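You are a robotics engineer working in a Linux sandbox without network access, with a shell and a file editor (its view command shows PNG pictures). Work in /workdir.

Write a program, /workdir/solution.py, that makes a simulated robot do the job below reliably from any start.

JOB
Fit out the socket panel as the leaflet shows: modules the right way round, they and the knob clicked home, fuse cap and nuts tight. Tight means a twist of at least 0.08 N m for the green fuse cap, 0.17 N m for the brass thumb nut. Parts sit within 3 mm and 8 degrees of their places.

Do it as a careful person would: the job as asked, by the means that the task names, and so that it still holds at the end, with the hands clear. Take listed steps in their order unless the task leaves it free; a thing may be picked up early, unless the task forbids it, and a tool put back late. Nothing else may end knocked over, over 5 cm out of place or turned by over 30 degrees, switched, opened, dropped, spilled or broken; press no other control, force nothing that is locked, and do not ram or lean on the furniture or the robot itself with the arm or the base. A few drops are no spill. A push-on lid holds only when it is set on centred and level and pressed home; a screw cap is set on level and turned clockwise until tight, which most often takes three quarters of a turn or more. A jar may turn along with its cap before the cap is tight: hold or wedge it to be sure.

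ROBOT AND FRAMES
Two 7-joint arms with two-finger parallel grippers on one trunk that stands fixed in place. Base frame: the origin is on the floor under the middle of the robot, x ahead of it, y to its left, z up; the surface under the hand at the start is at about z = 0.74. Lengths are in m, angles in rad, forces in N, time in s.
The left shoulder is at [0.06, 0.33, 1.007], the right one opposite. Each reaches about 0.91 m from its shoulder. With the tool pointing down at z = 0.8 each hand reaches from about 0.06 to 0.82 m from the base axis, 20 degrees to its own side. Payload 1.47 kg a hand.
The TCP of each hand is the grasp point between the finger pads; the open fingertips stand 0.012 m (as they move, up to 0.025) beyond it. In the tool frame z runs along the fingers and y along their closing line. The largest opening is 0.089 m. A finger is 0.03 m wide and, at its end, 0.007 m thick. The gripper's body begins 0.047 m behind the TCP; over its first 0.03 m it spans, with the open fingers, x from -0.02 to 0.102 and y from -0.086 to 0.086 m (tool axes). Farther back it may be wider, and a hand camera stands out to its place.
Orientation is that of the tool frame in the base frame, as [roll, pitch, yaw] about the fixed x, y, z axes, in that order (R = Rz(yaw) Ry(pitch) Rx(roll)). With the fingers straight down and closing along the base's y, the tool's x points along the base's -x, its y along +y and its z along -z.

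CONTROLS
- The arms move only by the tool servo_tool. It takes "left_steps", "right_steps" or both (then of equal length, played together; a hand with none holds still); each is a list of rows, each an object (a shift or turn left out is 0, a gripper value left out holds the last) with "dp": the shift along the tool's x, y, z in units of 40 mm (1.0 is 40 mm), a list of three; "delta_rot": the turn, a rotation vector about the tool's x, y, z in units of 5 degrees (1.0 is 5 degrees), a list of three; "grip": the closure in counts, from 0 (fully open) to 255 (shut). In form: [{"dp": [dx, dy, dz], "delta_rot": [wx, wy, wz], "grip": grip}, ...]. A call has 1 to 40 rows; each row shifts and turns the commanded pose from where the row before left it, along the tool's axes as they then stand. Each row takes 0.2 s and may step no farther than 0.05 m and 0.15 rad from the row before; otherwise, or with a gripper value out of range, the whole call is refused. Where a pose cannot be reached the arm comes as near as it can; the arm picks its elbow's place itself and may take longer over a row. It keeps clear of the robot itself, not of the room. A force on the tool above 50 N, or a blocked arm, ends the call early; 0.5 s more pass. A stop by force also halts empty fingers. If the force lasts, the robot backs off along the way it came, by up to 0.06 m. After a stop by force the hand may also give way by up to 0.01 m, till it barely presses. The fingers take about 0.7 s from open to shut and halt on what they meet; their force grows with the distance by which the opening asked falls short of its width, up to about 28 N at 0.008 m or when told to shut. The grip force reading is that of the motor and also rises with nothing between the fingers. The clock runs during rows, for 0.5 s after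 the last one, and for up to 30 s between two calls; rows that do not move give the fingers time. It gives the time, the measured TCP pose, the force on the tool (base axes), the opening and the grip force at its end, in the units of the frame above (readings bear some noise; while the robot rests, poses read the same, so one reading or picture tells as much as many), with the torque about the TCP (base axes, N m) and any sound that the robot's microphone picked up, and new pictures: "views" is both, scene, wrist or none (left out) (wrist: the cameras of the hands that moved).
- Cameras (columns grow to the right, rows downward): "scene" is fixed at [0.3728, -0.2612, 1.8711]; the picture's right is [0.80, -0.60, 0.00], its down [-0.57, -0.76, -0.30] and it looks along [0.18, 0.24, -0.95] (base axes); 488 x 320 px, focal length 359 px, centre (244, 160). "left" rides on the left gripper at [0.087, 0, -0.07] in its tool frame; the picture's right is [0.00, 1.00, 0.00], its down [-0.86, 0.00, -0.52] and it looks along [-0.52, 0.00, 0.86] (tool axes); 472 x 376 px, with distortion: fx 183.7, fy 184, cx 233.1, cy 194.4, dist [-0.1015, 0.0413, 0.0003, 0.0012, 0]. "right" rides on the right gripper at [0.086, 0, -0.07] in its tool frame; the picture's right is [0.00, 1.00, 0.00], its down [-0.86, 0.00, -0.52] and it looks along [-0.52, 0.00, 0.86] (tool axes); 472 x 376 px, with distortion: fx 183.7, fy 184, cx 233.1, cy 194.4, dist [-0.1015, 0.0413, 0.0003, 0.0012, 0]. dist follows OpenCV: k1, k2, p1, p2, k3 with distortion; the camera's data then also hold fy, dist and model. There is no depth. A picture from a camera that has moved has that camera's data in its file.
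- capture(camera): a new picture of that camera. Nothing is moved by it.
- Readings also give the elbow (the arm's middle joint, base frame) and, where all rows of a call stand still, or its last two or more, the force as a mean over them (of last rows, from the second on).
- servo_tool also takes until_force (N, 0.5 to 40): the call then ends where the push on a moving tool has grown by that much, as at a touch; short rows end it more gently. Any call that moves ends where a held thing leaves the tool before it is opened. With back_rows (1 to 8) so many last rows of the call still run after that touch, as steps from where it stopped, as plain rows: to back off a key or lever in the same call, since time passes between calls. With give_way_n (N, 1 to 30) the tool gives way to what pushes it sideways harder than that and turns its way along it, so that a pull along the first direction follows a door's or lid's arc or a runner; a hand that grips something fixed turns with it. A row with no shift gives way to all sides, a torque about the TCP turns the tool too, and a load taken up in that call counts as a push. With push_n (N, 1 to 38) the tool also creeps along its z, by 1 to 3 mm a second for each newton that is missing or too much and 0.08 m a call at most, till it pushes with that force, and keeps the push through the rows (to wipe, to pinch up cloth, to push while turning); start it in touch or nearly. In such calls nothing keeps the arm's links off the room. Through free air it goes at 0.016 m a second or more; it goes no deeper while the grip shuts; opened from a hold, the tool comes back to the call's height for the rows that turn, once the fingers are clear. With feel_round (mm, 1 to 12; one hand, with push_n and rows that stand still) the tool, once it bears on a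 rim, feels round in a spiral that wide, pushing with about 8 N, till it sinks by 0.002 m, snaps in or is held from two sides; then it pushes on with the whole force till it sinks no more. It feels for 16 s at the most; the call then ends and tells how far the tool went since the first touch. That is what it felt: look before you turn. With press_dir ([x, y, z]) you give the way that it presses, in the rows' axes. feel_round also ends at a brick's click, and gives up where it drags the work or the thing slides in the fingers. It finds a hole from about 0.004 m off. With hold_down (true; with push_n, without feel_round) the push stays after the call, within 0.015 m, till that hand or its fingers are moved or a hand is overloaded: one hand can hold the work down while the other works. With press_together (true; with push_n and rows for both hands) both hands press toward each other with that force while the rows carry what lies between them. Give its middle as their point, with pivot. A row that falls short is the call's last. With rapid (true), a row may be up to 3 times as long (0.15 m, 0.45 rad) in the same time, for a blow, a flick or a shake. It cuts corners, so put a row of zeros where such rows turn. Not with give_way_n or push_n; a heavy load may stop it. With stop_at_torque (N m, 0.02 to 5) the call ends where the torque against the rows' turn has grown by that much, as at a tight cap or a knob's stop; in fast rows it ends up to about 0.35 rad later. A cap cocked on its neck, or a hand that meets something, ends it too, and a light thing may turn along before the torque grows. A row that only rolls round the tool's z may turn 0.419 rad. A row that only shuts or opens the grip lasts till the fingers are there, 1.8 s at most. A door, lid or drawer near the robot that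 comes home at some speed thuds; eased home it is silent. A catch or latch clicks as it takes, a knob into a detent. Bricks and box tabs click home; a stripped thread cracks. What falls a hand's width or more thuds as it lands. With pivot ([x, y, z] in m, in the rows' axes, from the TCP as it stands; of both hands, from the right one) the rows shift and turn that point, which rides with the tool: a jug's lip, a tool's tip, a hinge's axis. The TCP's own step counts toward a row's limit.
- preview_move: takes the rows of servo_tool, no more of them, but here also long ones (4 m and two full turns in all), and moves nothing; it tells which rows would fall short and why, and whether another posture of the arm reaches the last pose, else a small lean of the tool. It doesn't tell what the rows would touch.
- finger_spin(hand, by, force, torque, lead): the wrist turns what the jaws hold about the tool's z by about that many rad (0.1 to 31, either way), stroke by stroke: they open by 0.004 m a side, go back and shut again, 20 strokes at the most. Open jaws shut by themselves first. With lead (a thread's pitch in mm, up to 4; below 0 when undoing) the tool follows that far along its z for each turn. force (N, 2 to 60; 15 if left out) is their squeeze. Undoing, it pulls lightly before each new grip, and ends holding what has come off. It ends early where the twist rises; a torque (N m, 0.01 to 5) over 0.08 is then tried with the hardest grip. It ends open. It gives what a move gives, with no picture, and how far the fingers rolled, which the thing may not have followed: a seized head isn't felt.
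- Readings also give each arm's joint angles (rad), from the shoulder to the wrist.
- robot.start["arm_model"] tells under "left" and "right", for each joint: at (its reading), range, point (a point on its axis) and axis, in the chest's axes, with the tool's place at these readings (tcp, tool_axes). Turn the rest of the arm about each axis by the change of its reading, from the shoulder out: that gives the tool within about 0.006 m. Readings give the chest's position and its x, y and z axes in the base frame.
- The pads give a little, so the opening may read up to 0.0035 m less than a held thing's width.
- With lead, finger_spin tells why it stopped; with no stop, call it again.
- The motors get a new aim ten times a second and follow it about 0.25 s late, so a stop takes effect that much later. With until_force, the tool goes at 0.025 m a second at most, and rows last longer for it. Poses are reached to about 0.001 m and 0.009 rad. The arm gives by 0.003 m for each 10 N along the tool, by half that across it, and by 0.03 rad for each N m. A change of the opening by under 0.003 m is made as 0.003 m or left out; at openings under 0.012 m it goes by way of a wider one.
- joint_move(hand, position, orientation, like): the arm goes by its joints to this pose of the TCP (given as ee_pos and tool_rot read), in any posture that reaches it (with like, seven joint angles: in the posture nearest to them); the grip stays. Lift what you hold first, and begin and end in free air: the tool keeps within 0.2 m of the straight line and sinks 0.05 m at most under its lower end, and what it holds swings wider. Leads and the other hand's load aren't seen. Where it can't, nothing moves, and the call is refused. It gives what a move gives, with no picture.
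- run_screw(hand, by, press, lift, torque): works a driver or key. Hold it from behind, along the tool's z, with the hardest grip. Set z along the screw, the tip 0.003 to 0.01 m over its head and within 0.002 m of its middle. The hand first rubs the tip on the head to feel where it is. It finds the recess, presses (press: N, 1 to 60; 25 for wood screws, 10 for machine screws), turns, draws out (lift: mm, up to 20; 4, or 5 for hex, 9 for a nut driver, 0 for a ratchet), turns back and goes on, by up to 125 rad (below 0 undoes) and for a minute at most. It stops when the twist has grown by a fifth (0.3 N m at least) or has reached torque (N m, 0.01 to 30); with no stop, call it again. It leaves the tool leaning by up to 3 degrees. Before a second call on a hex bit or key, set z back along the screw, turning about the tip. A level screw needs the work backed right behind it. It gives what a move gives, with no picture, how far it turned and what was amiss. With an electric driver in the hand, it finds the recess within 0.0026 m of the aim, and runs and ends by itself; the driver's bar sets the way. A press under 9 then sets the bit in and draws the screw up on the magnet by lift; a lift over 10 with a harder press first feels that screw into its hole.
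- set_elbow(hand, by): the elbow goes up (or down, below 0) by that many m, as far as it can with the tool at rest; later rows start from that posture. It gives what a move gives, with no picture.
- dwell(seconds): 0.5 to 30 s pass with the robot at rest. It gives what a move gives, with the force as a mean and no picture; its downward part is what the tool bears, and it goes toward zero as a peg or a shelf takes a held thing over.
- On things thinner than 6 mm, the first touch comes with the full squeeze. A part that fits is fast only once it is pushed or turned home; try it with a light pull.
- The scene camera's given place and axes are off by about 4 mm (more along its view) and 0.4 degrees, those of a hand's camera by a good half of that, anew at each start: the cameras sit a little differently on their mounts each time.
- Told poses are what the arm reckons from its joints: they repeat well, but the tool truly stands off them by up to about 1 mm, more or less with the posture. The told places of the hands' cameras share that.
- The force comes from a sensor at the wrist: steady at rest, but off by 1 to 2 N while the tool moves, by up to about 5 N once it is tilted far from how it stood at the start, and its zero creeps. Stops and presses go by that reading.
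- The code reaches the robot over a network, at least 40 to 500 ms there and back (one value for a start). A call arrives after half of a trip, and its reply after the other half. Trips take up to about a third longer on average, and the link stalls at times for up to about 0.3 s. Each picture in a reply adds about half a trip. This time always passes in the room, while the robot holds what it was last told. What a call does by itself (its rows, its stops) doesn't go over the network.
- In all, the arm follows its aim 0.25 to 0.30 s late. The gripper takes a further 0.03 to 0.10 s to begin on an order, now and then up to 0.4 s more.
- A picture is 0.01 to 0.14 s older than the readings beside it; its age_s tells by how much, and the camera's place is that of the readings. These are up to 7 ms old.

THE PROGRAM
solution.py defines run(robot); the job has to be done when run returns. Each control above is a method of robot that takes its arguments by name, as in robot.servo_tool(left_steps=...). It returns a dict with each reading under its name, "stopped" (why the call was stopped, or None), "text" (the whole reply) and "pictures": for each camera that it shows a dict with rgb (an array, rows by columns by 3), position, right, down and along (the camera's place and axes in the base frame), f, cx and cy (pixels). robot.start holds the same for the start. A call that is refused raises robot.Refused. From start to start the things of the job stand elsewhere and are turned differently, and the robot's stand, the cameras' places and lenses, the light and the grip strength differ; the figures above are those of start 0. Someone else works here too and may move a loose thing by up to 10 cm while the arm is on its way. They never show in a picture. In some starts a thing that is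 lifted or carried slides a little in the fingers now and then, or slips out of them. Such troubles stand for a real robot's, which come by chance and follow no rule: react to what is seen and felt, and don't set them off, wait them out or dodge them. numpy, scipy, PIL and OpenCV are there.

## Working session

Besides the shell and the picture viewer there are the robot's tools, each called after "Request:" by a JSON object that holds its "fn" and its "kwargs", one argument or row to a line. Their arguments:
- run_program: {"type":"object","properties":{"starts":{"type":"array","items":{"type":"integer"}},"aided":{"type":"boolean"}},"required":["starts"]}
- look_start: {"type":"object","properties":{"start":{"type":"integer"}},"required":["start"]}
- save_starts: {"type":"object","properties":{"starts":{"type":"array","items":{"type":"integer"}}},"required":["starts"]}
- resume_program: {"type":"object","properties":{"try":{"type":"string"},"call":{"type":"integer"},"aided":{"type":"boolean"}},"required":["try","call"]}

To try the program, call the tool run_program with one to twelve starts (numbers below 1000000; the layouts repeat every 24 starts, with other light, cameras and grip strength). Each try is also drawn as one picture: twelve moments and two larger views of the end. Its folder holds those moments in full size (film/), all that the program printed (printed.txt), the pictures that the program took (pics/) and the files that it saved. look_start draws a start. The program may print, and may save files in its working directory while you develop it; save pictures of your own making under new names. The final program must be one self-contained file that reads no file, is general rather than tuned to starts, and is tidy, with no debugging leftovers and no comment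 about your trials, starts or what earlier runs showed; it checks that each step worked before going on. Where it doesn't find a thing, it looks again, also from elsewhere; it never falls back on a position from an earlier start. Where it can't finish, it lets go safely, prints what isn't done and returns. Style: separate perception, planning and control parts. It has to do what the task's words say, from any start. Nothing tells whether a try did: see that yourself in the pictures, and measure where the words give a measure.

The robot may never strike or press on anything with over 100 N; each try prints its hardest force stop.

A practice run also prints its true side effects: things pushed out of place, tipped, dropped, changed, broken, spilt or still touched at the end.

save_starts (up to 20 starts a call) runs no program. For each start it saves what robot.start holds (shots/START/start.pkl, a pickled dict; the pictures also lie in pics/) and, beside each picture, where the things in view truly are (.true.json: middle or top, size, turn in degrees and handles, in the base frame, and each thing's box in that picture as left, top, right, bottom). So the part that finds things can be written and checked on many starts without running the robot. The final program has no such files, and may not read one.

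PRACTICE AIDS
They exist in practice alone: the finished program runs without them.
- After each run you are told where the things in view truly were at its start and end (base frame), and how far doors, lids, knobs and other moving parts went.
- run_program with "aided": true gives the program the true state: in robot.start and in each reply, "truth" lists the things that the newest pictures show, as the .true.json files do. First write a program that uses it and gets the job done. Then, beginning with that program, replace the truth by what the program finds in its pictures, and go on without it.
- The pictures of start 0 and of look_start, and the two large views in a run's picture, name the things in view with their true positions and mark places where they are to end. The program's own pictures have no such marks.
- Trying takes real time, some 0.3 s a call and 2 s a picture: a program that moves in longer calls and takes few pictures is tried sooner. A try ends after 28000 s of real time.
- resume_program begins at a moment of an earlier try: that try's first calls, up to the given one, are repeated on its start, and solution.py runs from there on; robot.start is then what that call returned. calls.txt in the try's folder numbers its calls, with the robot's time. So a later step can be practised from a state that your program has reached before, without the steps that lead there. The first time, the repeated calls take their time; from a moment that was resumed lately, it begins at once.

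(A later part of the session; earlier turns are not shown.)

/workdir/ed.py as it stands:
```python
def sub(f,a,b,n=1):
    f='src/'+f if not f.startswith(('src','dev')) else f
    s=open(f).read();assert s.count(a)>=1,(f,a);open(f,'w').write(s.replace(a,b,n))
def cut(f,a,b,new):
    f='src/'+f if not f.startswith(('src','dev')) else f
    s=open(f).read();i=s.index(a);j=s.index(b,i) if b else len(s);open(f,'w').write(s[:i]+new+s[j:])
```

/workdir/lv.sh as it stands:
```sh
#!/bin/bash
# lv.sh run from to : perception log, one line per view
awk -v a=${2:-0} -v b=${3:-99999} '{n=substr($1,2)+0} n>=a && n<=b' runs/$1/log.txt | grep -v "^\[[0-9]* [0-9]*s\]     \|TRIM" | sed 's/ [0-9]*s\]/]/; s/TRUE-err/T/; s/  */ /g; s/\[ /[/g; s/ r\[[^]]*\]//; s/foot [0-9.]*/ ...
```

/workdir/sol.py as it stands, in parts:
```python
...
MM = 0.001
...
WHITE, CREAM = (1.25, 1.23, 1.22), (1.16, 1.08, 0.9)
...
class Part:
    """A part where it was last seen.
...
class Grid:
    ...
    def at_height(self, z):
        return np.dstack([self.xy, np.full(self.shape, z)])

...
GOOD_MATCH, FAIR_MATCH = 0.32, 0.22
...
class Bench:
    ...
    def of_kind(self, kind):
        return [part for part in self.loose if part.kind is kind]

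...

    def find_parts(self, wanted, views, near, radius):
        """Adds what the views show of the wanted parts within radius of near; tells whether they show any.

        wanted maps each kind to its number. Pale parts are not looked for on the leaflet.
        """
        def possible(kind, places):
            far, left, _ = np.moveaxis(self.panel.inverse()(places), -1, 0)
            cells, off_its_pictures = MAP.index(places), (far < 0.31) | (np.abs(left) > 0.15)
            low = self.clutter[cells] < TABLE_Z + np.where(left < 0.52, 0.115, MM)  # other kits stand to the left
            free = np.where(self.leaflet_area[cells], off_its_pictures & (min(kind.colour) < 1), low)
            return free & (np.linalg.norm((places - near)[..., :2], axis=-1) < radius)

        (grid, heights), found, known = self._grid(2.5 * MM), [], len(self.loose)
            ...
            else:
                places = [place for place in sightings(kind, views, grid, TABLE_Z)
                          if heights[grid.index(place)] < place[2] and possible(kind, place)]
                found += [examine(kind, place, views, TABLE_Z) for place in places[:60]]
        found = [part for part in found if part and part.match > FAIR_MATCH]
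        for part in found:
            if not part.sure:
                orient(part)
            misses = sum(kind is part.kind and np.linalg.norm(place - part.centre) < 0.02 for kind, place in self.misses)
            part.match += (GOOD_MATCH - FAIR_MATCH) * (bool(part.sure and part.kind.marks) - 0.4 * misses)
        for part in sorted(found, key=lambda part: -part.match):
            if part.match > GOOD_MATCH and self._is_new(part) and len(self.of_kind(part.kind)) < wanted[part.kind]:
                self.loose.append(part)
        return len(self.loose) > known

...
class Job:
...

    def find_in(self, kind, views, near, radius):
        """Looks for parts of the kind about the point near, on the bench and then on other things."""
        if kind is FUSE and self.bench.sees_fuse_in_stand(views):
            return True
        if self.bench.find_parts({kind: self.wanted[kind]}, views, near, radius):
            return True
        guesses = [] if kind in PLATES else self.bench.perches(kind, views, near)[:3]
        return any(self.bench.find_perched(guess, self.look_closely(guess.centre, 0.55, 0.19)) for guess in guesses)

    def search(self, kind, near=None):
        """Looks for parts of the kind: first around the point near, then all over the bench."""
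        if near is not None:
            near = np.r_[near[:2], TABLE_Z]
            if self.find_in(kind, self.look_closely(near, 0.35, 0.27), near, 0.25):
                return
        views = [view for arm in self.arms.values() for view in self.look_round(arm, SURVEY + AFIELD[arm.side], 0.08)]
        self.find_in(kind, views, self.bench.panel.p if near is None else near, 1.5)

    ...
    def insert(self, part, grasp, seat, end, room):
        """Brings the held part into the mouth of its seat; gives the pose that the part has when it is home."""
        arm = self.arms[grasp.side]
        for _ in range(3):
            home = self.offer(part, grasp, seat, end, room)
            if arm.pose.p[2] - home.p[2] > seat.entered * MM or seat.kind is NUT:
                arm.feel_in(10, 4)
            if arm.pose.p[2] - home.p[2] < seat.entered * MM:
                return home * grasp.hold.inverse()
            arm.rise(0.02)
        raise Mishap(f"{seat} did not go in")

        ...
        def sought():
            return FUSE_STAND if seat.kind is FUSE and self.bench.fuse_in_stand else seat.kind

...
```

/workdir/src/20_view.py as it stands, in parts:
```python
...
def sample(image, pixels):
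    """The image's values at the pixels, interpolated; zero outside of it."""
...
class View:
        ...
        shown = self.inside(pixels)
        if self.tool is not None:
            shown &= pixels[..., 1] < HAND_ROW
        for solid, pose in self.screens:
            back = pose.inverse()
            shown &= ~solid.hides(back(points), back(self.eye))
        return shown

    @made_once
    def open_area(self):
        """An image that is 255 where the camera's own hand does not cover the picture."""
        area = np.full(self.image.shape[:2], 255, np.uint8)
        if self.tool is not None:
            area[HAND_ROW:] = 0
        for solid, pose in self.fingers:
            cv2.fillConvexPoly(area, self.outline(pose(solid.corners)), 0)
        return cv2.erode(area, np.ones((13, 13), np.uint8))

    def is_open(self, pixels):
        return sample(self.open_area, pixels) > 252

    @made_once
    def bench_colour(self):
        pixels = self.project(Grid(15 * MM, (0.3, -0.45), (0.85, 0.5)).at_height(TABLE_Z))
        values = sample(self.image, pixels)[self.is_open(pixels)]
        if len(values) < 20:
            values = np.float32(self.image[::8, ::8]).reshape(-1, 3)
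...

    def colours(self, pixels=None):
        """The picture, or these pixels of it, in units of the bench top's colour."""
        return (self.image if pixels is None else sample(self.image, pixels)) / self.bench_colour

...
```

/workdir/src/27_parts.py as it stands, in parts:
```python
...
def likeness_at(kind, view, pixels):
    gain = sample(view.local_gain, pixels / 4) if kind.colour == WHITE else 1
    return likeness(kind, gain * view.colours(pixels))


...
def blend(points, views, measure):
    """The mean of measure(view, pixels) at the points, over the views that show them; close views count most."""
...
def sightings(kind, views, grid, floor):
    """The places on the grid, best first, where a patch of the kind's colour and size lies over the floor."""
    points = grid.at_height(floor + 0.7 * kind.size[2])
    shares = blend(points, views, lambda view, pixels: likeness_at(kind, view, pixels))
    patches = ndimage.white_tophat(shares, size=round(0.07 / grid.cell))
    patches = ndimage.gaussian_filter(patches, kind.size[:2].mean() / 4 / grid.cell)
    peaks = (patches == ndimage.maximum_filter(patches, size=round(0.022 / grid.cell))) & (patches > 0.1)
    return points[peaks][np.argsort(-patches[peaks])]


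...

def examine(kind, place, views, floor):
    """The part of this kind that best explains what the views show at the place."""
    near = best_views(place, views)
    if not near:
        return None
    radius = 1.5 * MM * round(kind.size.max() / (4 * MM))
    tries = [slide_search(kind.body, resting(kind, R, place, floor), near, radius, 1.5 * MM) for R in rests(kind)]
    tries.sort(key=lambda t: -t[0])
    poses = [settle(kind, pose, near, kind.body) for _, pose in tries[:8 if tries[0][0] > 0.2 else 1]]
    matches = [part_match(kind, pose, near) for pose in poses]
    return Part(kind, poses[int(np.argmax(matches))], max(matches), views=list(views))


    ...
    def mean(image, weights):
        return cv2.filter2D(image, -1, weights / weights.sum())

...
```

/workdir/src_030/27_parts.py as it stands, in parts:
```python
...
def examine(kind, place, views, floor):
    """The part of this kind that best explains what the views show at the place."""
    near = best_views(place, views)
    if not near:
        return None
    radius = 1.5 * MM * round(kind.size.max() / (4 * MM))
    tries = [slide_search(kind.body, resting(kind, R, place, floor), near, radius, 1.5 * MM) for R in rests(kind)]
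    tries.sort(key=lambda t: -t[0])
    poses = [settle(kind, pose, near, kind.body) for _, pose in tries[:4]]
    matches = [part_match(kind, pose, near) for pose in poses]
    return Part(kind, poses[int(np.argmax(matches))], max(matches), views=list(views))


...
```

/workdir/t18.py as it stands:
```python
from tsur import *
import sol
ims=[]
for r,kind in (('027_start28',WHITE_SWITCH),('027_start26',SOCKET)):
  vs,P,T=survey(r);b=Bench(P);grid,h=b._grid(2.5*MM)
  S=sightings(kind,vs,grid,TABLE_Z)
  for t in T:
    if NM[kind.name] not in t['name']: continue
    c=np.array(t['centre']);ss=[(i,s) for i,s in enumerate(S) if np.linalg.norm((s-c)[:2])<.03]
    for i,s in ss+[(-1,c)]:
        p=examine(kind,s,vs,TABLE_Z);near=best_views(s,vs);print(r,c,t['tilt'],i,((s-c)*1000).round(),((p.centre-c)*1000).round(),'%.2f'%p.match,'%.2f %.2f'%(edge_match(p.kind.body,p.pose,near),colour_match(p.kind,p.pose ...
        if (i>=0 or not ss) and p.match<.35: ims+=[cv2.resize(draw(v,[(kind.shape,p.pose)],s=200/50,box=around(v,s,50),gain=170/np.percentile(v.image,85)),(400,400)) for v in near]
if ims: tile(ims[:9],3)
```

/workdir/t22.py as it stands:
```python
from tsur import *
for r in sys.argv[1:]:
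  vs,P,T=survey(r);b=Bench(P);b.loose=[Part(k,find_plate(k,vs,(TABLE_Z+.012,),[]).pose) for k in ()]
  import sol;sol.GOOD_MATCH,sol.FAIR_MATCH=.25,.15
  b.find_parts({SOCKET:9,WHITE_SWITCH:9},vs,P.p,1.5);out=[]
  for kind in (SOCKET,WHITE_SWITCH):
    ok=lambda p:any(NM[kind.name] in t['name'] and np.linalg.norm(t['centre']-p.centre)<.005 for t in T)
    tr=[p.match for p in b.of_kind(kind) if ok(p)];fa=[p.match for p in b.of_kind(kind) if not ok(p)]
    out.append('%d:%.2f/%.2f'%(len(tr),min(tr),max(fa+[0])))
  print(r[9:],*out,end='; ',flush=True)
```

```bash
cd /workdir && cat > e.py <<'EOF'
from ed import *
cut('20_view.py','''    @made_once
    def shadow_gain''','''    def colours(self''','''    @made_once
    def local_gain(self):
        """An image, a quarter the size, of the gains that take soft shadows and tinted light off the bench top."""
        colours = cv2.blur(self.colours(), (3, 3))[::4, ::4]
        light = colours.mean(axis=2)
        bare = (np.ptp(colours, axis=2) < 0.19 * light) & (light > 0.6) & (light < 1.12)
        bare = np.dstack([bare & (self.open_area[::4, ::4] > 0)] * 3)
        share, shade = (cv2.GaussianBlur(np.float32(a), (0, 0), 5) for a in (bare, bare * colours))
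        return (share + 0.1) / (shade + 0.095)

''')
sub('27_parts.py','sample(view.shadow_gain, pixels)[..., None]','sample(view.local_gain, pixels / 4)')
sub('27_parts.py','for _, pose in tries[:4]]','for _, pose in tries[:8 if tries[0][0] > 0.2 else 1]]')
EOF
python3 e.py; ./build.sh; (python3 t22.py $(cat v/A) > v/s1.txt 2>&1 & python3 t22.py $(cat v/B) > v/s2.txt 2>&1; wait); cat v/s1.txt v/s2.txt
```

```text
16 3:0.59/0.00 4:0.58/0.00; 17 3:0.65/0.00 4:0.52/0.00; 22 3:0.64/0.00 4:0.45/0.00; 23 3:0.60/0.00 4:0.44/0.00; 0 3:0.60/0.00 4:0.56/0.00; 1 3:0.64/0.00 4:0.52/0.26; 2 3:0.62/0.00 4:0.55/0.00; 3 3:0.64/0.00 4:0.53/0.00; 4 3:0.64/0.25 4:0.55/0.27; 5 3:0.65/0.00 4:0.51/0.00; 6 3:0.67/0.00 4:0.56/0.00; 19 3:0.63/0.00 4:0.51/0.00; 26 3:0.43/0.00 4:0.54/0.26; 28 3:0.64/0.00 4:0.54/0.31; 32 3:0.57/0.00 4:0.49/0.00; 33 3:0.62/0.00 4:0.47/0.00; 34 3:0.62/0.00 4:0.50/0.00; 35 3:0.64/0.00 4:0.54/0.00; 36 3:0.64/0.00 4:0.49/0.00; 37 3:0.59/0.00 4:0.35/0.00; 38 3:0.65/0.00 4:0.53/0.00; 39 3:0.59/0.00 4:0.48/0.00; 41 3:0.59/0.00 4:0.44/0.00; 42 3:0.66/0.00 4:0.52/0.00; 44 3:0.65/0.00 4:0.50/0.00; 45 3:0.50/0.00 4:0.51/0.28; 46 3:0.60/0.00 4:0.54/0.00; 
```

```bash
cd /workdir && sed -i "s/for r,kind in .*/for r,kind in (('030_start37',WHITE_SWITCH),('030_start37',PILOT),('025_start3',PILOT)):/; s/p.match<.35/p.match<.4/" t18.py && python3 t18.py
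```

```text
030_start37 [0.446 0.246 0.757] 0 44 [-3.  4.  5.] [ 1. -0. -2.] 0.37 0.50 0.55
030_start37 [0.446 0.246 0.757] 0 -1 [0. 0. 0.] [ 0.  0. -2.] 0.39 0.52 0.56
030_start37 [0.529 0.409 0.751] 90 32 [ 1. -4. 11.] [ 1. -1.  0.] 0.39 0.52 0.56
030_start37 [0.529 0.409 0.751] 90 -1 [0. 0. 0.] [ 1. -2.  0.] 0.39 0.52 0.56
030_start37 [0.506 0.311 0.757] 0 68 [-8.  4.  5.] [-1. -0. -1.] 0.40 0.53 0.56
030_start37 [0.506 0.311 0.757] 0 -1 [0. 0. 0.] [-0. -0. -1.] 0.40 0.53 0.56
030_start37 [0.455 0.296 0.757] 0 81 [-12.   9.   5.] [-2.  2. -1.] 0.25 0.35 0.51
030_start37 [0.455 0.296 0.757] 0 -1 [0. 0. 0.] [-0. -0. -1.] 0.35 0.51 0.48
030_start37 [0.553 0.355 0.749] 90 1 [ 7.  0. 14.] [ 1.  0. -0.] 0.38 0.48 0.62
030_start37 [0.553 0.355 0.749] 90 -1 [0. 0. 0.] [ 1.  1. -0.] 0.38 0.50 0.58
025_start3 [0.516 0.344 0.749] 90 0 [-7.  2. 14.] [-1. -1.  0.] 0.36 0.50 0.52
025_start3 [0.516 0.344 0.749] 90 -1 [0. 0. 0.] [-0. -1. -0.] 0.36 0.51 0.50
```

View /workdir/v/a.png

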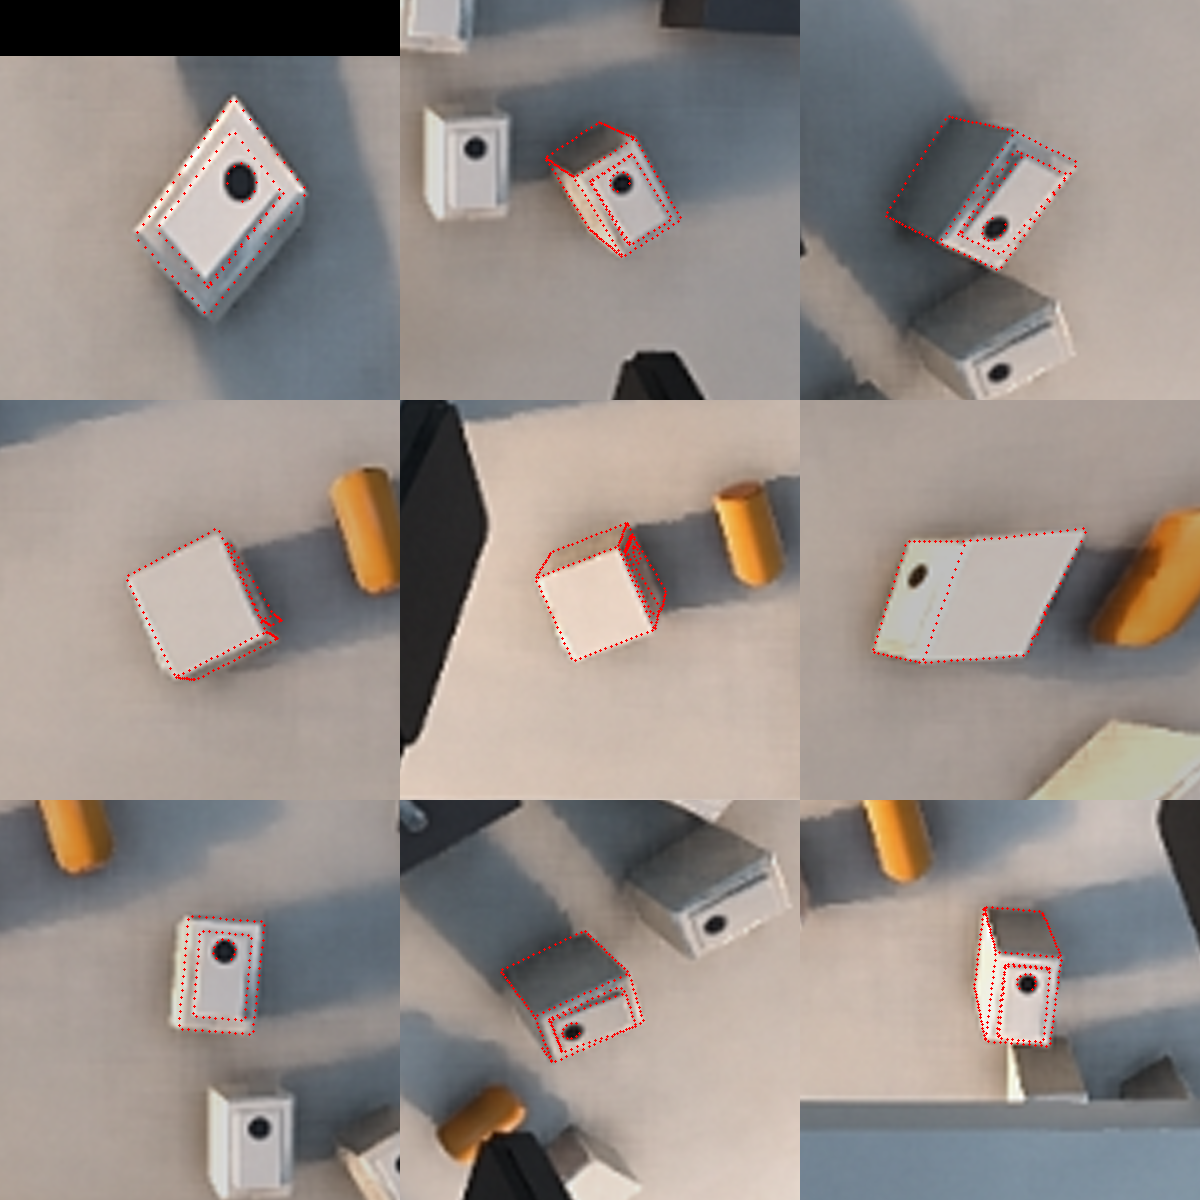

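```bash
cd /workdir && cat > e.py <<'EOF'
from ed import *
f='27_parts.py'
sub(f,'''    patches = ndimage.gaussian_filter(patches, kind''','''    if kind.colour == WHITE:  # white hardly stands out from the bench top, but its dark marks do
        face = grid.at_height(floor + kind.face * MM)
        light = blend(face, views, lambda view, pixels: view.colours(pixels).mean(axis=-1))
        around = ndimage.grey_closing(light, size=round(0.012 / grid.cell))
        patches += 5 * np.maximum(around - light - 0.2, 0) * (around > 0.8)
    patches = ndimage.gaussian_filter(patches, kind''')
sub(f,'def examine(kind, place, views, floor):','def examine(kind, place, views, floor, follow=True):')
sub(f,'''at the place."""
    near = best''','''at the place, or just beside it."""
    near = best''')
sub(f,'''    return Part(kind, poses[int(np.argmax(matches))], max(matches), views=list(views))
''','''    found = [Part(kind, poses[int(np.argmax(matches))], max(matches), views=list(views))]
    if follow and found[0].match > 0.17 and np.linalg.norm((found[0].centre - place)[:2]) > 0.5 * radius:
        found.append(examine(kind, found[0].centre, views, floor, False))
    return max(filter(None, found), key=lambda part: part.match)
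''')
EOF
python3 e.py; ./build.sh; python3 t18.py | grep -v " -1 "; time (python3 t22.py $(cat v/A) > v/s1.txt 2>&1 & python3 t22.py $(cat v/B) > v/s2.txt 2>&1; wait); cat v/s1.txt v/s2.txt
```

```text
030_start37 [0.446 0.246 0.757] 0 19 [4. 4. 5.] [ 1. -0. -2.] 0.37 0.50 0.55
030_start37 [0.529 0.409 0.751] 90 45 [ 1. -4. 11.] [ 1. -1.  0.] 0.39 0.52 0.56
030_start37 [0.506 0.311 0.757] 0 37 [ 7. -1.  5.] [-0. -0. -1.] 0.40 0.54 0.56
030_start37 [0.455 0.296 0.757] 0 51 [5. 2. 5.] [-0. -0. -1.] 0.35 0.51 0.48
030_start37 [0.553 0.355 0.749] 90 1 [ 7.  0. 14.] [ 1.  0. -0.] 0.38 0.48 0.62
025_start3 [0.516 0.344 0.749] 90 0 [-7.  2. 14.] [-1. -1.  0.] 0.36 0.50 0.52
16 3:0.56/0.00 4:0.58/0.00; 17 3:0.65/0.00 4:0.52/0.00; 22 3:0.64/0.00 4:0.45/0.00; 23 3:0.60/0.00 4:0.44/0.27; 0 3:0.60/0.00 4:0.56/0.00; 1 3:0.67/0.00 4:0.52/0.00; 2 3:0.62/0.00 4:0.55/0.00; 3 3:0.64/0.00 4:0.53/0.00; 4 3:0.65/0.25 4:0.55/0.26; 5 3:0.65/0.25 4:0.51/0.00; 6 3:0.67/0.00 4:0.56/0.00; 19 3:0.63/0.00 4:0.51/0.00; 26 3:0.43/0.00 4:0.54/0.27; 28 3:0.64/0.00 4:0.54/0.31; 32 3:0.57/0.00 4:0.49/0.00; 33 3:0.66/0.00 4:0.47/0.00; 34 3:0.62/0.00 4:0.50/0.00; 35 3:0.64/0.00 4:0.54/0.00; 36 3:0.61/0.00 4:0.49/0.00; 37 3:0.59/0.00 4:0.45/0.00; 38 3:0.65/0.00 4:0.57/0.00; 39 3:0.59/0.00 4:0.48/0.00; 41 3:0.59/0.00 4:0.44/0.00; 42 3:0.66/0.00 4:0.52/0.00; 44 3:0.66/0.00 4:0.58/0.00; 45 3:0.50/0.00 4:0.52/0.28; 46 3:0.60/0.00 4:0.53/0.00; 
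real	4m18.205s
user	8m3.087s
sys	0m0.668s
```

```bash
cd /workdir && cat > e.py <<'EOF'
from ed import *
f='29_bench.py'
sub(f,'def find_parts(self, wanted, views, near, radius):','def find_parts(self, wanted, views, near, radius, least=GOOD_MATCH):')
sub(f,'if part.match > GOOD_MATCH and self._is_new','if part.match > least and self._is_new')
sub(f,'''        wanted maps each kind to its number. Pale parts are not looked for on the leaflet.
''','''        wanted maps each kind to its number; least is the match that a part needs. Pale parts are not looked for
        on the leaflet.
''')
sub(f,'''            misses = sum(kind is part.kind and np.linalg.norm(place - part.centre) < 0.02 for kind, place in self.misses)''','''            misses = sum(kind is part.kind and np.linalg.norm(at - part.centre) < 0.02 for kind, at in self.misses)''')
f='50_job.py'
sub(f,'def find_in(self, kind, views, near, radius):','def find_in(self, kind, views, near, radius, least):')
sub(f,'views, near, radius):\n            return True','views, near, radius, least):\n            return True')
sub(f,'def search(self, kind, near=None):','def search(self, kind, near=None, least=GOOD_MATCH):')
sub(f,'near, 0.25):','near, 0.25, least):')
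sub(f,'if near is None else near, 1.5)','if near is None else near, 1.5, least)')
sub(f,'''        for _ in range(3):
            if not self.bench.of_kind(sought()):
                self.search(sought())''','''        for least in np.linspace(GOOD_MATCH, FAIR_MATCH + 0.02, 4):
            if not self.bench.of_kind(sought()):
                self.search(sought(), least=least)''')
EOF
python3 e.py; ./build.sh dev; awk 'length>120{print FILENAME": "FNR}' sol.py; python3 tsur.py 030_start38 | cut -c1-250; rm -rf src_030; cp -r src src_032
```

```text
030_start38 20 30s whh0.71 whh0.70 wie0.70 sot0.68 nae0.67 sot0.66 sot0.65 fup0.63 whh0.59 tib0.57 whh0.57 tht0.56? tir0.56 fud0.53 pit0.50 reh0.49 tht0.49 chr0.48 tht0.45? tht0.41? MISSING []
```

Request:
{"fn": "run_program", "kwargs": {
  "starts": [38,49,50,52,53,54,63,65,68],
  "aided": true
}}

```text
start 38: the program ran to its end; ended at 1628 s after 932 calls; force stops 0; side effects: none; picture: runs/032_start38/film.png
truly, at the start (base frame, m): narrow cover plate middle [0.701, 0.026, 0.756], turned -91.0 degrees; wide cover plate middle [0.781, 0.025, 0.756], turned -91.0 degrees; white socket module middle [0.435, -0.157, 0.756], turned -84.0 degrees; white socket module middle [0.491, -0.258, 0.756], turned -66.0 degrees; white socket module middle [0.582, -0.272, 0.756], turned -85.0 degrees; grey charger module middle [0.609, -0.344, 0.756], turned -87.0 degrees; blue timer module middle [0.672, -0.265, 0.761], turned -103.0 degrees; white switch module middle [0.417, 0.278, 0.757], turned -98.0 degrees; white switch module middle [0.499, 0.392, 0.751], turned -61.0 degrees; white switch module middle [0.483, 0.269, 0.757], turned -78.0 degrees; white switch module middle [0.576, 0.312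, 0.751], turned -103.0 degrees; red switch module middle [0.642, 0.303, 0.751], turned -160.0 degrees; amber pilot light middle [0.421, 0.088, 0.749], turned 90.0 degrees; black timer knob middle [0.734, -0.383, 0.748], turned 69.0 degrees; green fuse cap middle [0.768, 0.431, 0.754], turned -106.0 degrees; brass thumb nut middle [0.767, -0.229, 0.746], turned -85.0 degrees
truly, at the end (base frame, m): narrow cover plate middle [0.529, 0.02, 0.774], turned -90.0 degrees; wide cover plate middle [0.596, 0.021, 0.774], turned -90.0 degrees; white socket module middle [0.596, 0.049, 0.77], turned -90.0 degrees; white socket module middle [0.596, -0.065, 0.77], turned -90.0 degrees; white socket module middle [0.596, -0.008, 0.77], turned -90.0 degrees; grey charger module middle [0.596, -0.122, 0.77], turned -90.0 degrees; blue timer module middle [0.596, 0.106, 0.775], turned -90.0 degrees; white switch module middle [0.529, -0.122, 0.771], turned -90.0 degrees; white switch module middle [0.529, 0.049, 0.771], turned -90.0 degrees; white switch module middle [0.529, -0.065, 0.771], turned -90.0 degrees; white switch module middle [0.529, -0.008, 0.771], turned -90.0 degrees; red switch module middle [0.529, 0.163, 0.771], turned -90.0 degrees; amber pilot light middle [0.529, 0.106, 0.771], turned 98.0 degrees; black timer knob middle [0.596, 0.106, 0.795], turned 118.0 degrees; green fuse cap middle [0.596, 0.163, 0.793], turned -115.0 degrees; brass thumb nut middle [0.529, -0.17, 0.784], turned -91.0 degrees
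[932] The panel is fitted out.
done 20 calls 932 views 101 clock 1628.1 real 1570 elbow y -0.352 retries 6

start 49: the program ran to its end; ended at 1604 s after 813 calls; force stops 0; side effects: none; picture: runs/032_start49/film.png
truly, at the start (base frame, m): narrow cover plate middle [0.7, -0.03, 0.756], turned -90.0 degrees; wide cover plate middle [0.78, -0.03, 0.756], turned -90.0 degrees; white socket module middle [0.48, -0.328, 0.756], turned -71.0 degrees; white socket module middle [0.54, -0.409, 0.756], turned -101.0 degrees; white socket module middle [0.613, -0.317, 0.756], turned -90.0 degrees; grey charger module middle [0.544, -0.511, 0.756], turned -131.0 degrees; blue timer module middle [0.621, -0.383, 0.761], turned -109.0 degrees; white switch module middle [0.509, 0.284, 0.757], turned -66.0 degrees; white switch module middle [0.584, 0.383, 0.751], turned -106.0 degrees; white switch module middle [0.602, 0.227, 0.751], turned 45.0 degrees; white switch module middle [0.647, 0.343, 0.757], turned -74.0 degrees; red switch module middle [0.667, 0.213, 0.751], turned -172.0 degrees; amber pilot light middle [0.649, 0.038, 0.749], turned -135.0 degrees; black timer knob middle [0.621, -0.443, 0.748], turned 95.0 degrees; green fuse cap middle [0.626, 0.291, 0.754], turned -22.0 degrees; brass thumb nut middle [0.747, -0.28, 0.746], turned 66.0 degrees
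truly, at the end (base frame, m): narrow cover plate middle [0.529, -0.03, 0.774], turned -90.0 degrees; wide cover plate middle [0.596, -0.03, 0.774], turned -90.0 degrees; white socket module middle [0.596, -0.001, 0.77], turned -90.0 degrees; white socket module middle [0.596, -0.115, 0.77], turned -90.0 degrees; white socket module middle [0.596, -0.058, 0.77], turned -90.0 degrees; grey charger module middle [0.596, -0.172, 0.77], turned -91.0 degrees; blue timer module middle [0.596, 0.056, 0.775], turned -90.0 degrees; white switch module middle [0.529, -0.115, 0.771], turned -90.0 degrees; white switch module middle [0.529, -0.001, 0.771], turned -90.0 degrees; white switch module middle [0.529, -0.172, 0.771], turned -90.0 degrees; white switch module middle [0.529, -0.058, 0.772], turned -90.0 degrees; red switch module middle [0.529, 0.113, 0.771], turned -90.0 degrees; amber pilot light middle [0.529, 0.056, 0.771], turned -70.0 degrees; black timer knob middle [0.596, 0.056, 0.795], turned 136.0 degrees; green fuse cap middle [0.596, 0.113, 0.793], turned -29.0 degrees; brass thumb nut middle [0.596, -0.22, 0.784], turned 149.0 degrees
[813] The panel is fitted out.
done 20 calls 813 views 81 clock 1604.2 real 1535 elbow y -0.39 retries 1

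start 50: the program ran to its end; ended at 1597 s after 917 calls; force stops 0; side effects: none; picture: runs/032_start50/film.png
truly, at the start (base frame, m): white cartridge fuse middle [0.715, 0.233, 0.76], turned 111.0 degrees; narrow cover plate middle [0.7, -0.08, 0.756], turned -90.0 degrees; wide cover plate middle [0.78, -0.08, 0.756], turned -90.0 degrees; white socket module middle [0.412, -0.363, 0.756], turned -85.0 degrees; white socket module middle [0.511, -0.346, 0.756], turned -93.0 degrees; white socket module middle [0.602, -0.387, 0.756], turned -57.0 degrees; grey charger module middle [0.604, -0.492, 0.756], turned 145.0 degrees; blue timer module middle [0.671, -0.395, 0.761], turned -95.0 degrees; white switch module middle [0.466, 0.2, 0.757], turned -127.0 degrees; white switch module middle [0.48, 0.306, 0.751], turned 81.0 degrees; white switch module middle [0.537, 0.192, 0.751], turned 48.0 degrees; white switch module middle [0.683, 0.297, 0.751], turned 69.0 degrees; red switch module middle [0.642, 0.195, 0.751], turned 48.0 degrees; amber pilot light middle [0.42, 0.302, 0.749], turned -114.0 degrees; black timer knob middle [0.725, -0.496, 0.748], turned -1.0 degrees; green fuse cap middle [0.86, 0.179, 0.754], turned -61.0 degrees
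truly, at the end (base frame, m): narrow cover plate middle [0.529, -0.08, 0.774], turned -90.0 degrees; wide cover plate middle [0.596, -0.08, 0.774], turned -90.0 degrees; white socket module middle [0.596, -0.051, 0.77], turned -90.0 degrees; white socket module middle [0.596, -0.108, 0.77], turned -90.0 degrees; white socket module middle [0.596, -0.165, 0.77], turned -90.0 degrees; grey charger module middle [0.596, -0.222, 0.77], turned -90.0 degrees; blue timer module middle [0.596, 0.006, 0.775], turned -90.0 degrees; white switch module middle [0.529, -0.222, 0.772], turned -90.0 degrees; white switch module middle [0.529, -0.108, 0.771], turned -90.0 degrees; white switch module middle [0.529, -0.165, 0.771], turned -89.0 degrees; white switch module middle [0.529, -0.051, 0.771], turned -90.0 degrees; red switch module middle [0.529, 0.063, 0.771], turned -90.0 degrees; amber pilot light middle [0.529, 0.006, 0.771], turned 75.0 degrees; black timer knob middle [0.596, 0.006, 0.795], turned -3.0 degrees; green fuse cap middle [0.596, 0.063, 0.793], turned -132.0 degrees; brass thumb nut middle [0.529, -0.27, 0.784], turned 91.0 degrees
[917] The panel is fitted out.
done 20 calls 917 views 97 clock 1597.4 real 1552 elbow y -0.464 retries 4

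start 52: the program ran to its end; ended at 1488 s after 762 calls; force stops 0; side effects: none; picture: runs/032_start52/film.png
truly, at the start (base frame, m): white cartridge fuse middle [0.716, 0.175, 0.76], turned 93.0 degrees; narrow cover plate middle [0.684, -0.076, 0.756], turned -89.0 degrees; wide cover plate middle [0.764, -0.075, 0.756], turned -89.0 degrees; white socket module middle [0.521, -0.377, 0.756], turned -112.0 degrees; white socket module middle [0.434, -0.34, 0.756], turned -4.0 degrees; white socket module middle [0.588, -0.384, 0.756], turned -90.0 degrees; grey charger module middle [0.568, -0.537, 0.756], turned -9.0 degrees; blue timer module middle [0.67, -0.389, 0.761], turned -89.0 degrees; white switch module middle [0.401, 0.067, 0.757], turned -113.0 degrees; white switch module middle [0.428, 0.125, 0.757], turned -55.0 degrees; white switch module middle [0.499, 0.224, 0.751], turned -134.0 degrees; white switch module middle [0.518, 0.284, 0.757], turned -91.0 degrees; red switch module middle [0.643, 0.182, 0.751], turned -29.0 degrees; amber pilot light middle [0.782, 0.2, 0.749], turned -2.0 degrees; black timer knob middle [0.66, -0.48, 0.748], turned -65.0 degrees; green fuse cap middle [0.765, 0.272, 0.754], turned -169.0 degrees
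truly, at the end (base frame, m): narrow cover plate middle [0.529, -0.08, 0.774], turned -90.0 degrees; wide cover plate middle [0.597, -0.08, 0.774], turned -90.0 degrees; white socket module middle [0.596, -0.108, 0.77], turned -90.0 degrees; white socket module middle [0.596, -0.051, 0.77], turned -90.0 degrees; white socket module middle [0.596, -0.165, 0.77], turned -90.0 degrees; grey charger module middle [0.596, -0.222, 0.77], turned -90.0 degrees; blue timer module middle [0.596, 0.006, 0.775], turned -90.0 degrees; white switch module middle [0.529, -0.222, 0.772], turned -90.0 degrees; white switch module middle [0.529, -0.165, 0.771], turned -90.0 degrees; white switch module middle [0.529, -0.108, 0.771], turned -90.0 degrees; white switch module middle [0.529, -0.051, 0.771], turned -90.0 degrees; red switch module middle [0.529, 0.063, 0.771], turned -89.0 degrees; amber pilot light middle [0.529, 0.006, 0.77], turned -72.0 degrees; black timer knob middle [0.596, 0.006, 0.795], turned -19.0 degrees; green fuse cap middle [0.596, 0.063, 0.793], turned 167.0 degrees; brass thumb nut middle [0.529, -0.27, 0.784], turned -21.0 degrees
[762] The panel is fitted out.
done 20 calls 762 views 71 clock 1487.5 real 1478 elbow y -0.4001 retries None

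start 53: the program ran to its end; ended at 1503 s after 809 calls; force stops 1, the hardest at 50 N; side effects: none; picture: runs/032_start53/film.png
truly, at the start (base frame, m): white cartridge fuse middle [0.769, 0.289, 0.76], turned 74.0 degrees; narrow cover plate middle [0.707, 0.021, 0.756], turned -87.0 degrees; wide cover plate middle [0.787, 0.026, 0.756], turned -87.0 degrees; white socket module middle [0.549, -0.291, 0.756], turned -103.0 degrees; white socket module middle [0.437, -0.413, 0.756], turned -31.0 degrees; white socket module middle [0.621, -0.252, 0.756], turned -180.0 degrees; grey charger module middle [0.694, -0.441, 0.756], turned 176.0 degrees; blue timer module middle [0.688, -0.239, 0.761], turned -147.0 degrees; white switch module middle [0.425, 0.228, 0.757], turned -88.0 degrees; white switch module middle [0.518, 0.4, 0.751], turned -109.0 degrees; white switch module middle [0.575, 0.297, 0.757], turned -65.0 degrees; white switch module middle [0.491, 0.284, 0.751], turned -102.0 degrees; red switch module middle [0.696, 0.322, 0.757], turned -110.0 degrees; amber pilot light middle [0.878, 0.324, 0.749], turned -122.0 degrees; black timer knob middle [0.559, -0.376, 0.748], turned 83.0 degrees; green fuse cap middle [0.918, 0.372, 0.754], turned 175.0 degrees
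truly, at the end (base frame, m): narrow cover plate middle [0.529, 0.02, 0.774], turned -90.0 degrees; wide cover plate middle [0.596, 0.02, 0.774], turned -90.0 degrees; white socket module middle [0.596, 0.048, 0.77], turned -90.0 degrees; white socket module middle [0.596, -0.066, 0.77], turned -90.0 degrees; white socket module middle [0.596, -0.009, 0.77], turned -90.0 degrees; grey charger module middle [0.596, -0.123, 0.77], turned -90.0 degrees; blue timer module middle [0.596, 0.106, 0.775], turned -90.0 degrees; white switch module middle [0.529, -0.122, 0.771], turned -90.0 degrees; white switch module middle [0.529, 0.049, 0.771], turned -90.0 degrees; white switch module middle [0.529, -0.008, 0.771], turned -90.0 degrees; white switch module middle [0.529, -0.066, 0.771], turned -91.0 degrees; red switch module middle [0.529, 0.163, 0.771], turned -90.0 degrees; amber pilot light middle [0.529, 0.105, 0.772], turned -112.0 degrees; black timer knob middle [0.596, 0.106, 0.795], turned 122.0 degrees; green fuse cap middle [0.596, 0.163, 0.793], turned 92.0 degrees; brass thumb nut middle [0.529, -0.17, 0.784], turned 90.0 degrees
[809] The panel is fitted out.
done 20 calls 809 views 78 clock 1502.8 real 1461 elbow y -0.3751 retries 1

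start 54: the program ran to its end; ended at 1427 s after 792 calls; force stops 0; side effects: none; picture: runs/032_start54/film.png
truly, at the start (base frame, m): narrow cover plate middle [0.707, 0.025, 0.756], turned -95.0 degrees; wide cover plate middle [0.787, 0.017, 0.756], turned -95.0 degrees; white socket module middle [0.509, -0.241, 0.756], turned -102.0 degrees; white socket module middle [0.397, -0.272, 0.756], turned -92.0 degrees; white socket module middle [0.581, -0.297, 0.756], turned -114.0 degrees; grey charger module middle [0.591, -0.406, 0.756], turned 95.0 degrees; blue timer module middle [0.669, -0.226, 0.761], turned -76.0 degrees; white switch module middle [0.406, 0.242, 0.757], turned -68.0 degrees; white switch module middle [0.418, 0.444, 0.751], turned -102.0 degrees; white switch module middle [0.52, 0.323, 0.757], turned -86.0 degrees; white switch module middle [0.622, 0.389, 0.757], turned -101.0 degrees; red switch module middle [0.729, 0.298, 0.751], turned 133.0 degrees; amber pilot light middle [0.466, 0.185, 0.749], turned -100.0 degrees; black timer knob middle [0.781, -0.339, 0.748], turned 118.0 degrees; green fuse cap middle [0.719, 0.415, 0.754], turned 67.0 degrees; brass thumb nut middle [0.681, -0.294, 0.746], turned 123.0 degrees
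truly, at the end (base frame, m): narrow cover plate middle [0.528, 0.02, 0.774], turned -90.0 degrees; wide cover plate middle [0.596, 0.02, 0.774], turned -90.0 degrees; white socket module middle [0.596, 0.049, 0.77], turned -90.0 degrees; white socket module middle [0.596, -0.008, 0.77], turned -90.0 degrees; white socket module middle [0.596, -0.065, 0.77], turned -90.0 degrees; grey charger module middle [0.596, -0.122, 0.77], turned -90.0 degrees; blue timer module middle [0.596, 0.106, 0.775], turned -90.0 degrees; white switch module middle [0.529, -0.122, 0.771], turned -89.0 degrees; white switch module middle [0.529, -0.008, 0.771], turned -90.0 degrees; white switch module middle [0.529, -0.065, 0.771], turned -90.0 degrees; white switch module middle [0.529, 0.049, 0.771], turned -91.0 degrees; red switch module middle [0.529, 0.163, 0.771], turned -90.0 degrees; amber pilot light middle [0.529, 0.106, 0.77], turned 76.0 degrees; black timer knob middle [0.596, 0.106, 0.795], turned 176.0 degrees; green fuse cap middle [0.596, 0.163, 0.793], turned 88.0 degrees; brass thumb nut middle [0.529, -0.17, 0.784], turned 128.0 degrees
[792] The panel is fitted out.
done 20 calls 792 views 77 clock 1427.2 real 1435 elbow y -0.3521 retries 2

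start 63: the program ran to its end; ended at 1455 s after 799 calls; force stops 0; side effects: none; picture: runs/032_start63/film.png
truly, at the start (base frame, m): narrow cover plate middle [0.705, 0.019, 0.756], turned -90.0 degrees; wide cover plate middle [0.785, 0.02, 0.756], turned -90.0 degrees; white socket module middle [0.446, -0.174, 0.756], turned -101.0 degrees; white socket module middle [0.387, -0.33, 0.756], turned -129.0 degrees; white socket module middle [0.473, -0.244, 0.756], turned -96.0 degrees; grey charger module middle [0.636, -0.419, 0.756], turned -158.0 degrees; blue timer module middle [0.689, -0.24, 0.761], turned -86.0 degrees; white switch module middle [0.504, 0.281, 0.757], turned -123.0 degrees; white switch module middle [0.401, 0.354, 0.751], turned -96.0 degrees; white switch module middle [0.667, 0.331, 0.757], turned -98.0 degrees; white switch module middle [0.507, 0.369, 0.757], turned -60.0 degrees; red switch module middle [0.667, 0.275, 0.751], turned -143.0 degrees; amber pilot light middle [0.359, 0.039, 0.749], turned 176.0 degrees; black timer knob middle [0.74, -0.36, 0.748], turned 161.0 degrees; green fuse cap middle [0.618, 0.402, 0.754], turned 20.0 degrees; brass thumb nut middle [0.769, -0.214, 0.746], turned 94.0 degrees
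truly, at the end (base frame, m): narrow cover plate middle [0.529, 0.02, 0.774], turned -90.0 degrees; wide cover plate middle [0.596, 0.02, 0.774], turned -90.0 degrees; white socket module middle [0.596, 0.049, 0.77], turned -90.0 degrees; white socket module middle [0.596, -0.065, 0.77], turned -89.0 degrees; white socket module middle [0.596, -0.008, 0.77], turned -90.0 degrees; grey charger module middle [0.596, -0.122, 0.77], turned -90.0 degrees; blue timer module middle [0.596, 0.106, 0.775], turned -90.0 degrees; white switch module middle [0.529, -0.122, 0.772], turned -90.0 degrees; white switch module middle [0.529, -0.065, 0.771], turned -90.0 degrees; white switch module middle [0.529, 0.049, 0.771], turned -90.0 degrees; white switch module middle [0.529, -0.008, 0.771], turned -90.0 degrees; red switch module middle [0.529, 0.163, 0.771], turned -89.0 degrees; amber pilot light middle [0.529, 0.106, 0.77], turned -58.0 degrees; black timer knob middle [0.596, 0.106, 0.795], turned -150.0 degrees; green fuse cap middle [0.596, 0.163, 0.793], turned 69.0 degrees; brass thumb nut middle [0.529, -0.17, 0.784], turned 71.0 degrees
[799] The panel is fitted out.
done 20 calls 799 views 77 clock 1455.2 real 1483 elbow y -0.364 retries 1

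start 65: the program ran to its end; ended at 1322 s after 762 calls; force stops 0; side effects: none; picture: runs/032_start65/film.png
truly, at the start (base frame, m): narrow cover plate middle [0.7, 0.02, 0.756], turned -90.0 degrees; wide cover plate middle [0.78, 0.02, 0.756], turned -90.0 degrees; white socket module middle [0.499, -0.269, 0.756], turned -75.0 degrees; white socket module middle [0.441, -0.334, 0.756], turned -86.0 degrees; white socket module middle [0.606, -0.31, 0.756], turned -86.0 degrees; grey charger module middle [0.556, -0.412, 0.756], turned 158.0 degrees; blue timer module middle [0.682, -0.311, 0.761], turned -69.0 degrees; white switch module middle [0.441, 0.205, 0.757], turned -121.0 degrees; white switch module middle [0.366, 0.379, 0.751], turned 60.0 degrees; white switch module middle [0.472, 0.324, 0.757], turned -107.0 degrees; white switch module middle [0.584, 0.314, 0.757], turned -67.0 degrees; red switch module middle [0.667, 0.303, 0.751], turned 66.0 degrees; amber pilot light middle [0.82, 0.403, 0.749], turned -169.0 degrees; black timer knob middle [0.704, -0.403, 0.748], turned -8.0 degrees; green fuse cap middle [0.76, 0.408, 0.754], turned 83.0 degrees; brass thumb nut middle [0.746, -0.234, 0.746], turned 87.0 degrees
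truly, at the end (base frame, m): narrow cover plate middle [0.529, 0.02, 0.774], turned -90.0 degrees; wide cover plate middle [0.596, 0.021, 0.774], turned -90.0 degrees; white socket module middle [0.596, 0.048, 0.77], turned -90.0 degrees; white socket module middle [0.596, -0.009, 0.77], turned -90.0 degrees; white socket module middle [0.596, -0.066, 0.77], turned -90.0 degrees; grey charger module middle [0.596, -0.123, 0.77], turned -90.0 degrees; blue timer module middle [0.596, 0.105, 0.775], turned -90.0 degrees; white switch module middle [0.529, -0.122, 0.771], turned -90.0 degrees; white switch module middle [0.529, 0.049, 0.771], turned -90.0 degrees; white switch module middle [0.529, -0.065, 0.771], turned -90.0 degrees; white switch module middle [0.529, -0.008, 0.771], turned -90.0 degrees; red switch module middle [0.529, 0.163, 0.771], turned -90.0 degrees; amber pilot light middle [0.529, 0.106, 0.771], turned 105.0 degrees; black timer knob middle [0.596, 0.105, 0.795], turned 33.0 degrees; green fuse cap middle [0.596, 0.162, 0.793], turned 70.0 degrees; brass thumb nut middle [0.529, -0.17, 0.784], turned 82.0 degrees
[762] The panel is fitted out.
done 20 calls 762 views 71 clock 1322.4 real 1318 elbow y -0.358 retries None

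start 68: the program ran to its end; ended at 1614 s after 849 calls; force stops 0; side effects: none; picture: runs/032_start68/film.png
truly, at the start (base frame, m): white cartridge fuse middle [0.776, 0.324, 0.76], turned 107.0 degrees; narrow cover plate middle [0.7, 0.07, 0.756], turned -90.0 degrees; wide cover plate middle [0.78, 0.07, 0.756], turned -90.0 degrees; white socket module middle [0.426, -0.103, 0.756], turned -90.0 degrees; white socket module middle [0.566, -0.343, 0.756], turned -111.0 degrees; white socket module middle [0.559, -0.207, 0.756], turned -65.0 degrees; grey charger module middle [0.46, -0.276, 0.756], turned -73.0 degrees; blue timer module middle [0.673, -0.271, 0.761], turned -94.0 degrees; white switch module middle [0.422, 0.275, 0.757], turned -112.0 degrees; white switch module middle [0.52, 0.359, 0.751], turned -24.0 degrees; white switch module middle [0.589, 0.343, 0.757], turned -76.0 degrees; white switch module middle [0.714, 0.332, 0.757], turned -64.0 degrees; red switch module middle [0.655, 0.316, 0.751], turned 78.0 degrees; amber pilot light middle [0.649, 0.477, 0.749], turned 14.0 degrees; black timer knob middle [0.682, -0.393, 0.748], turned 20.0 degrees; green fuse cap middle [0.826, 0.439, 0.754], turned -73.0 degrees
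truly, at the end (base frame, m): narrow cover plate middle [0.529, 0.07, 0.774], turned -90.0 degrees; wide cover plate middle [0.596, 0.07, 0.774], turned -90.0 degrees; white socket module middle [0.596, 0.098, 0.77], turned -90.0 degrees; white socket module middle [0.596, -0.016, 0.77], turned -90.0 degrees; white socket module middle [0.596, 0.041, 0.77], turned -90.0 degrees; grey charger module middle [0.596, -0.073, 0.77], turned -90.0 degrees; blue timer module middle [0.596, 0.156, 0.775], turned -90.0 degrees; white switch module middle [0.529, -0.072, 0.771], turned -90.0 degrees; white switch module middle [0.529, -0.016, 0.771], turned -90.0 degrees; white switch module middle [0.529, 0.042, 0.771], turned -90.0 degrees; white switch module middle [0.529, 0.098, 0.772], turned -90.0 degrees; red switch module middle [0.529, 0.212, 0.771], turned -90.0 degrees; amber pilot light middle [0.529, 0.156, 0.771], turned -27.0 degrees; black timer knob middle [0.596, 0.156, 0.795], turned 94.0 degrees; green fuse cap middle [0.596, 0.212, 0.793], turned -51.0 degrees; brass thumb nut middle [0.596, -0.12, 0.784], turned -17.0 degrees
[849] The panel is fitted out.
done 20 calls 849 views 79 clock 1613.6 real 1556 elbow y -0.3532 retries None
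```

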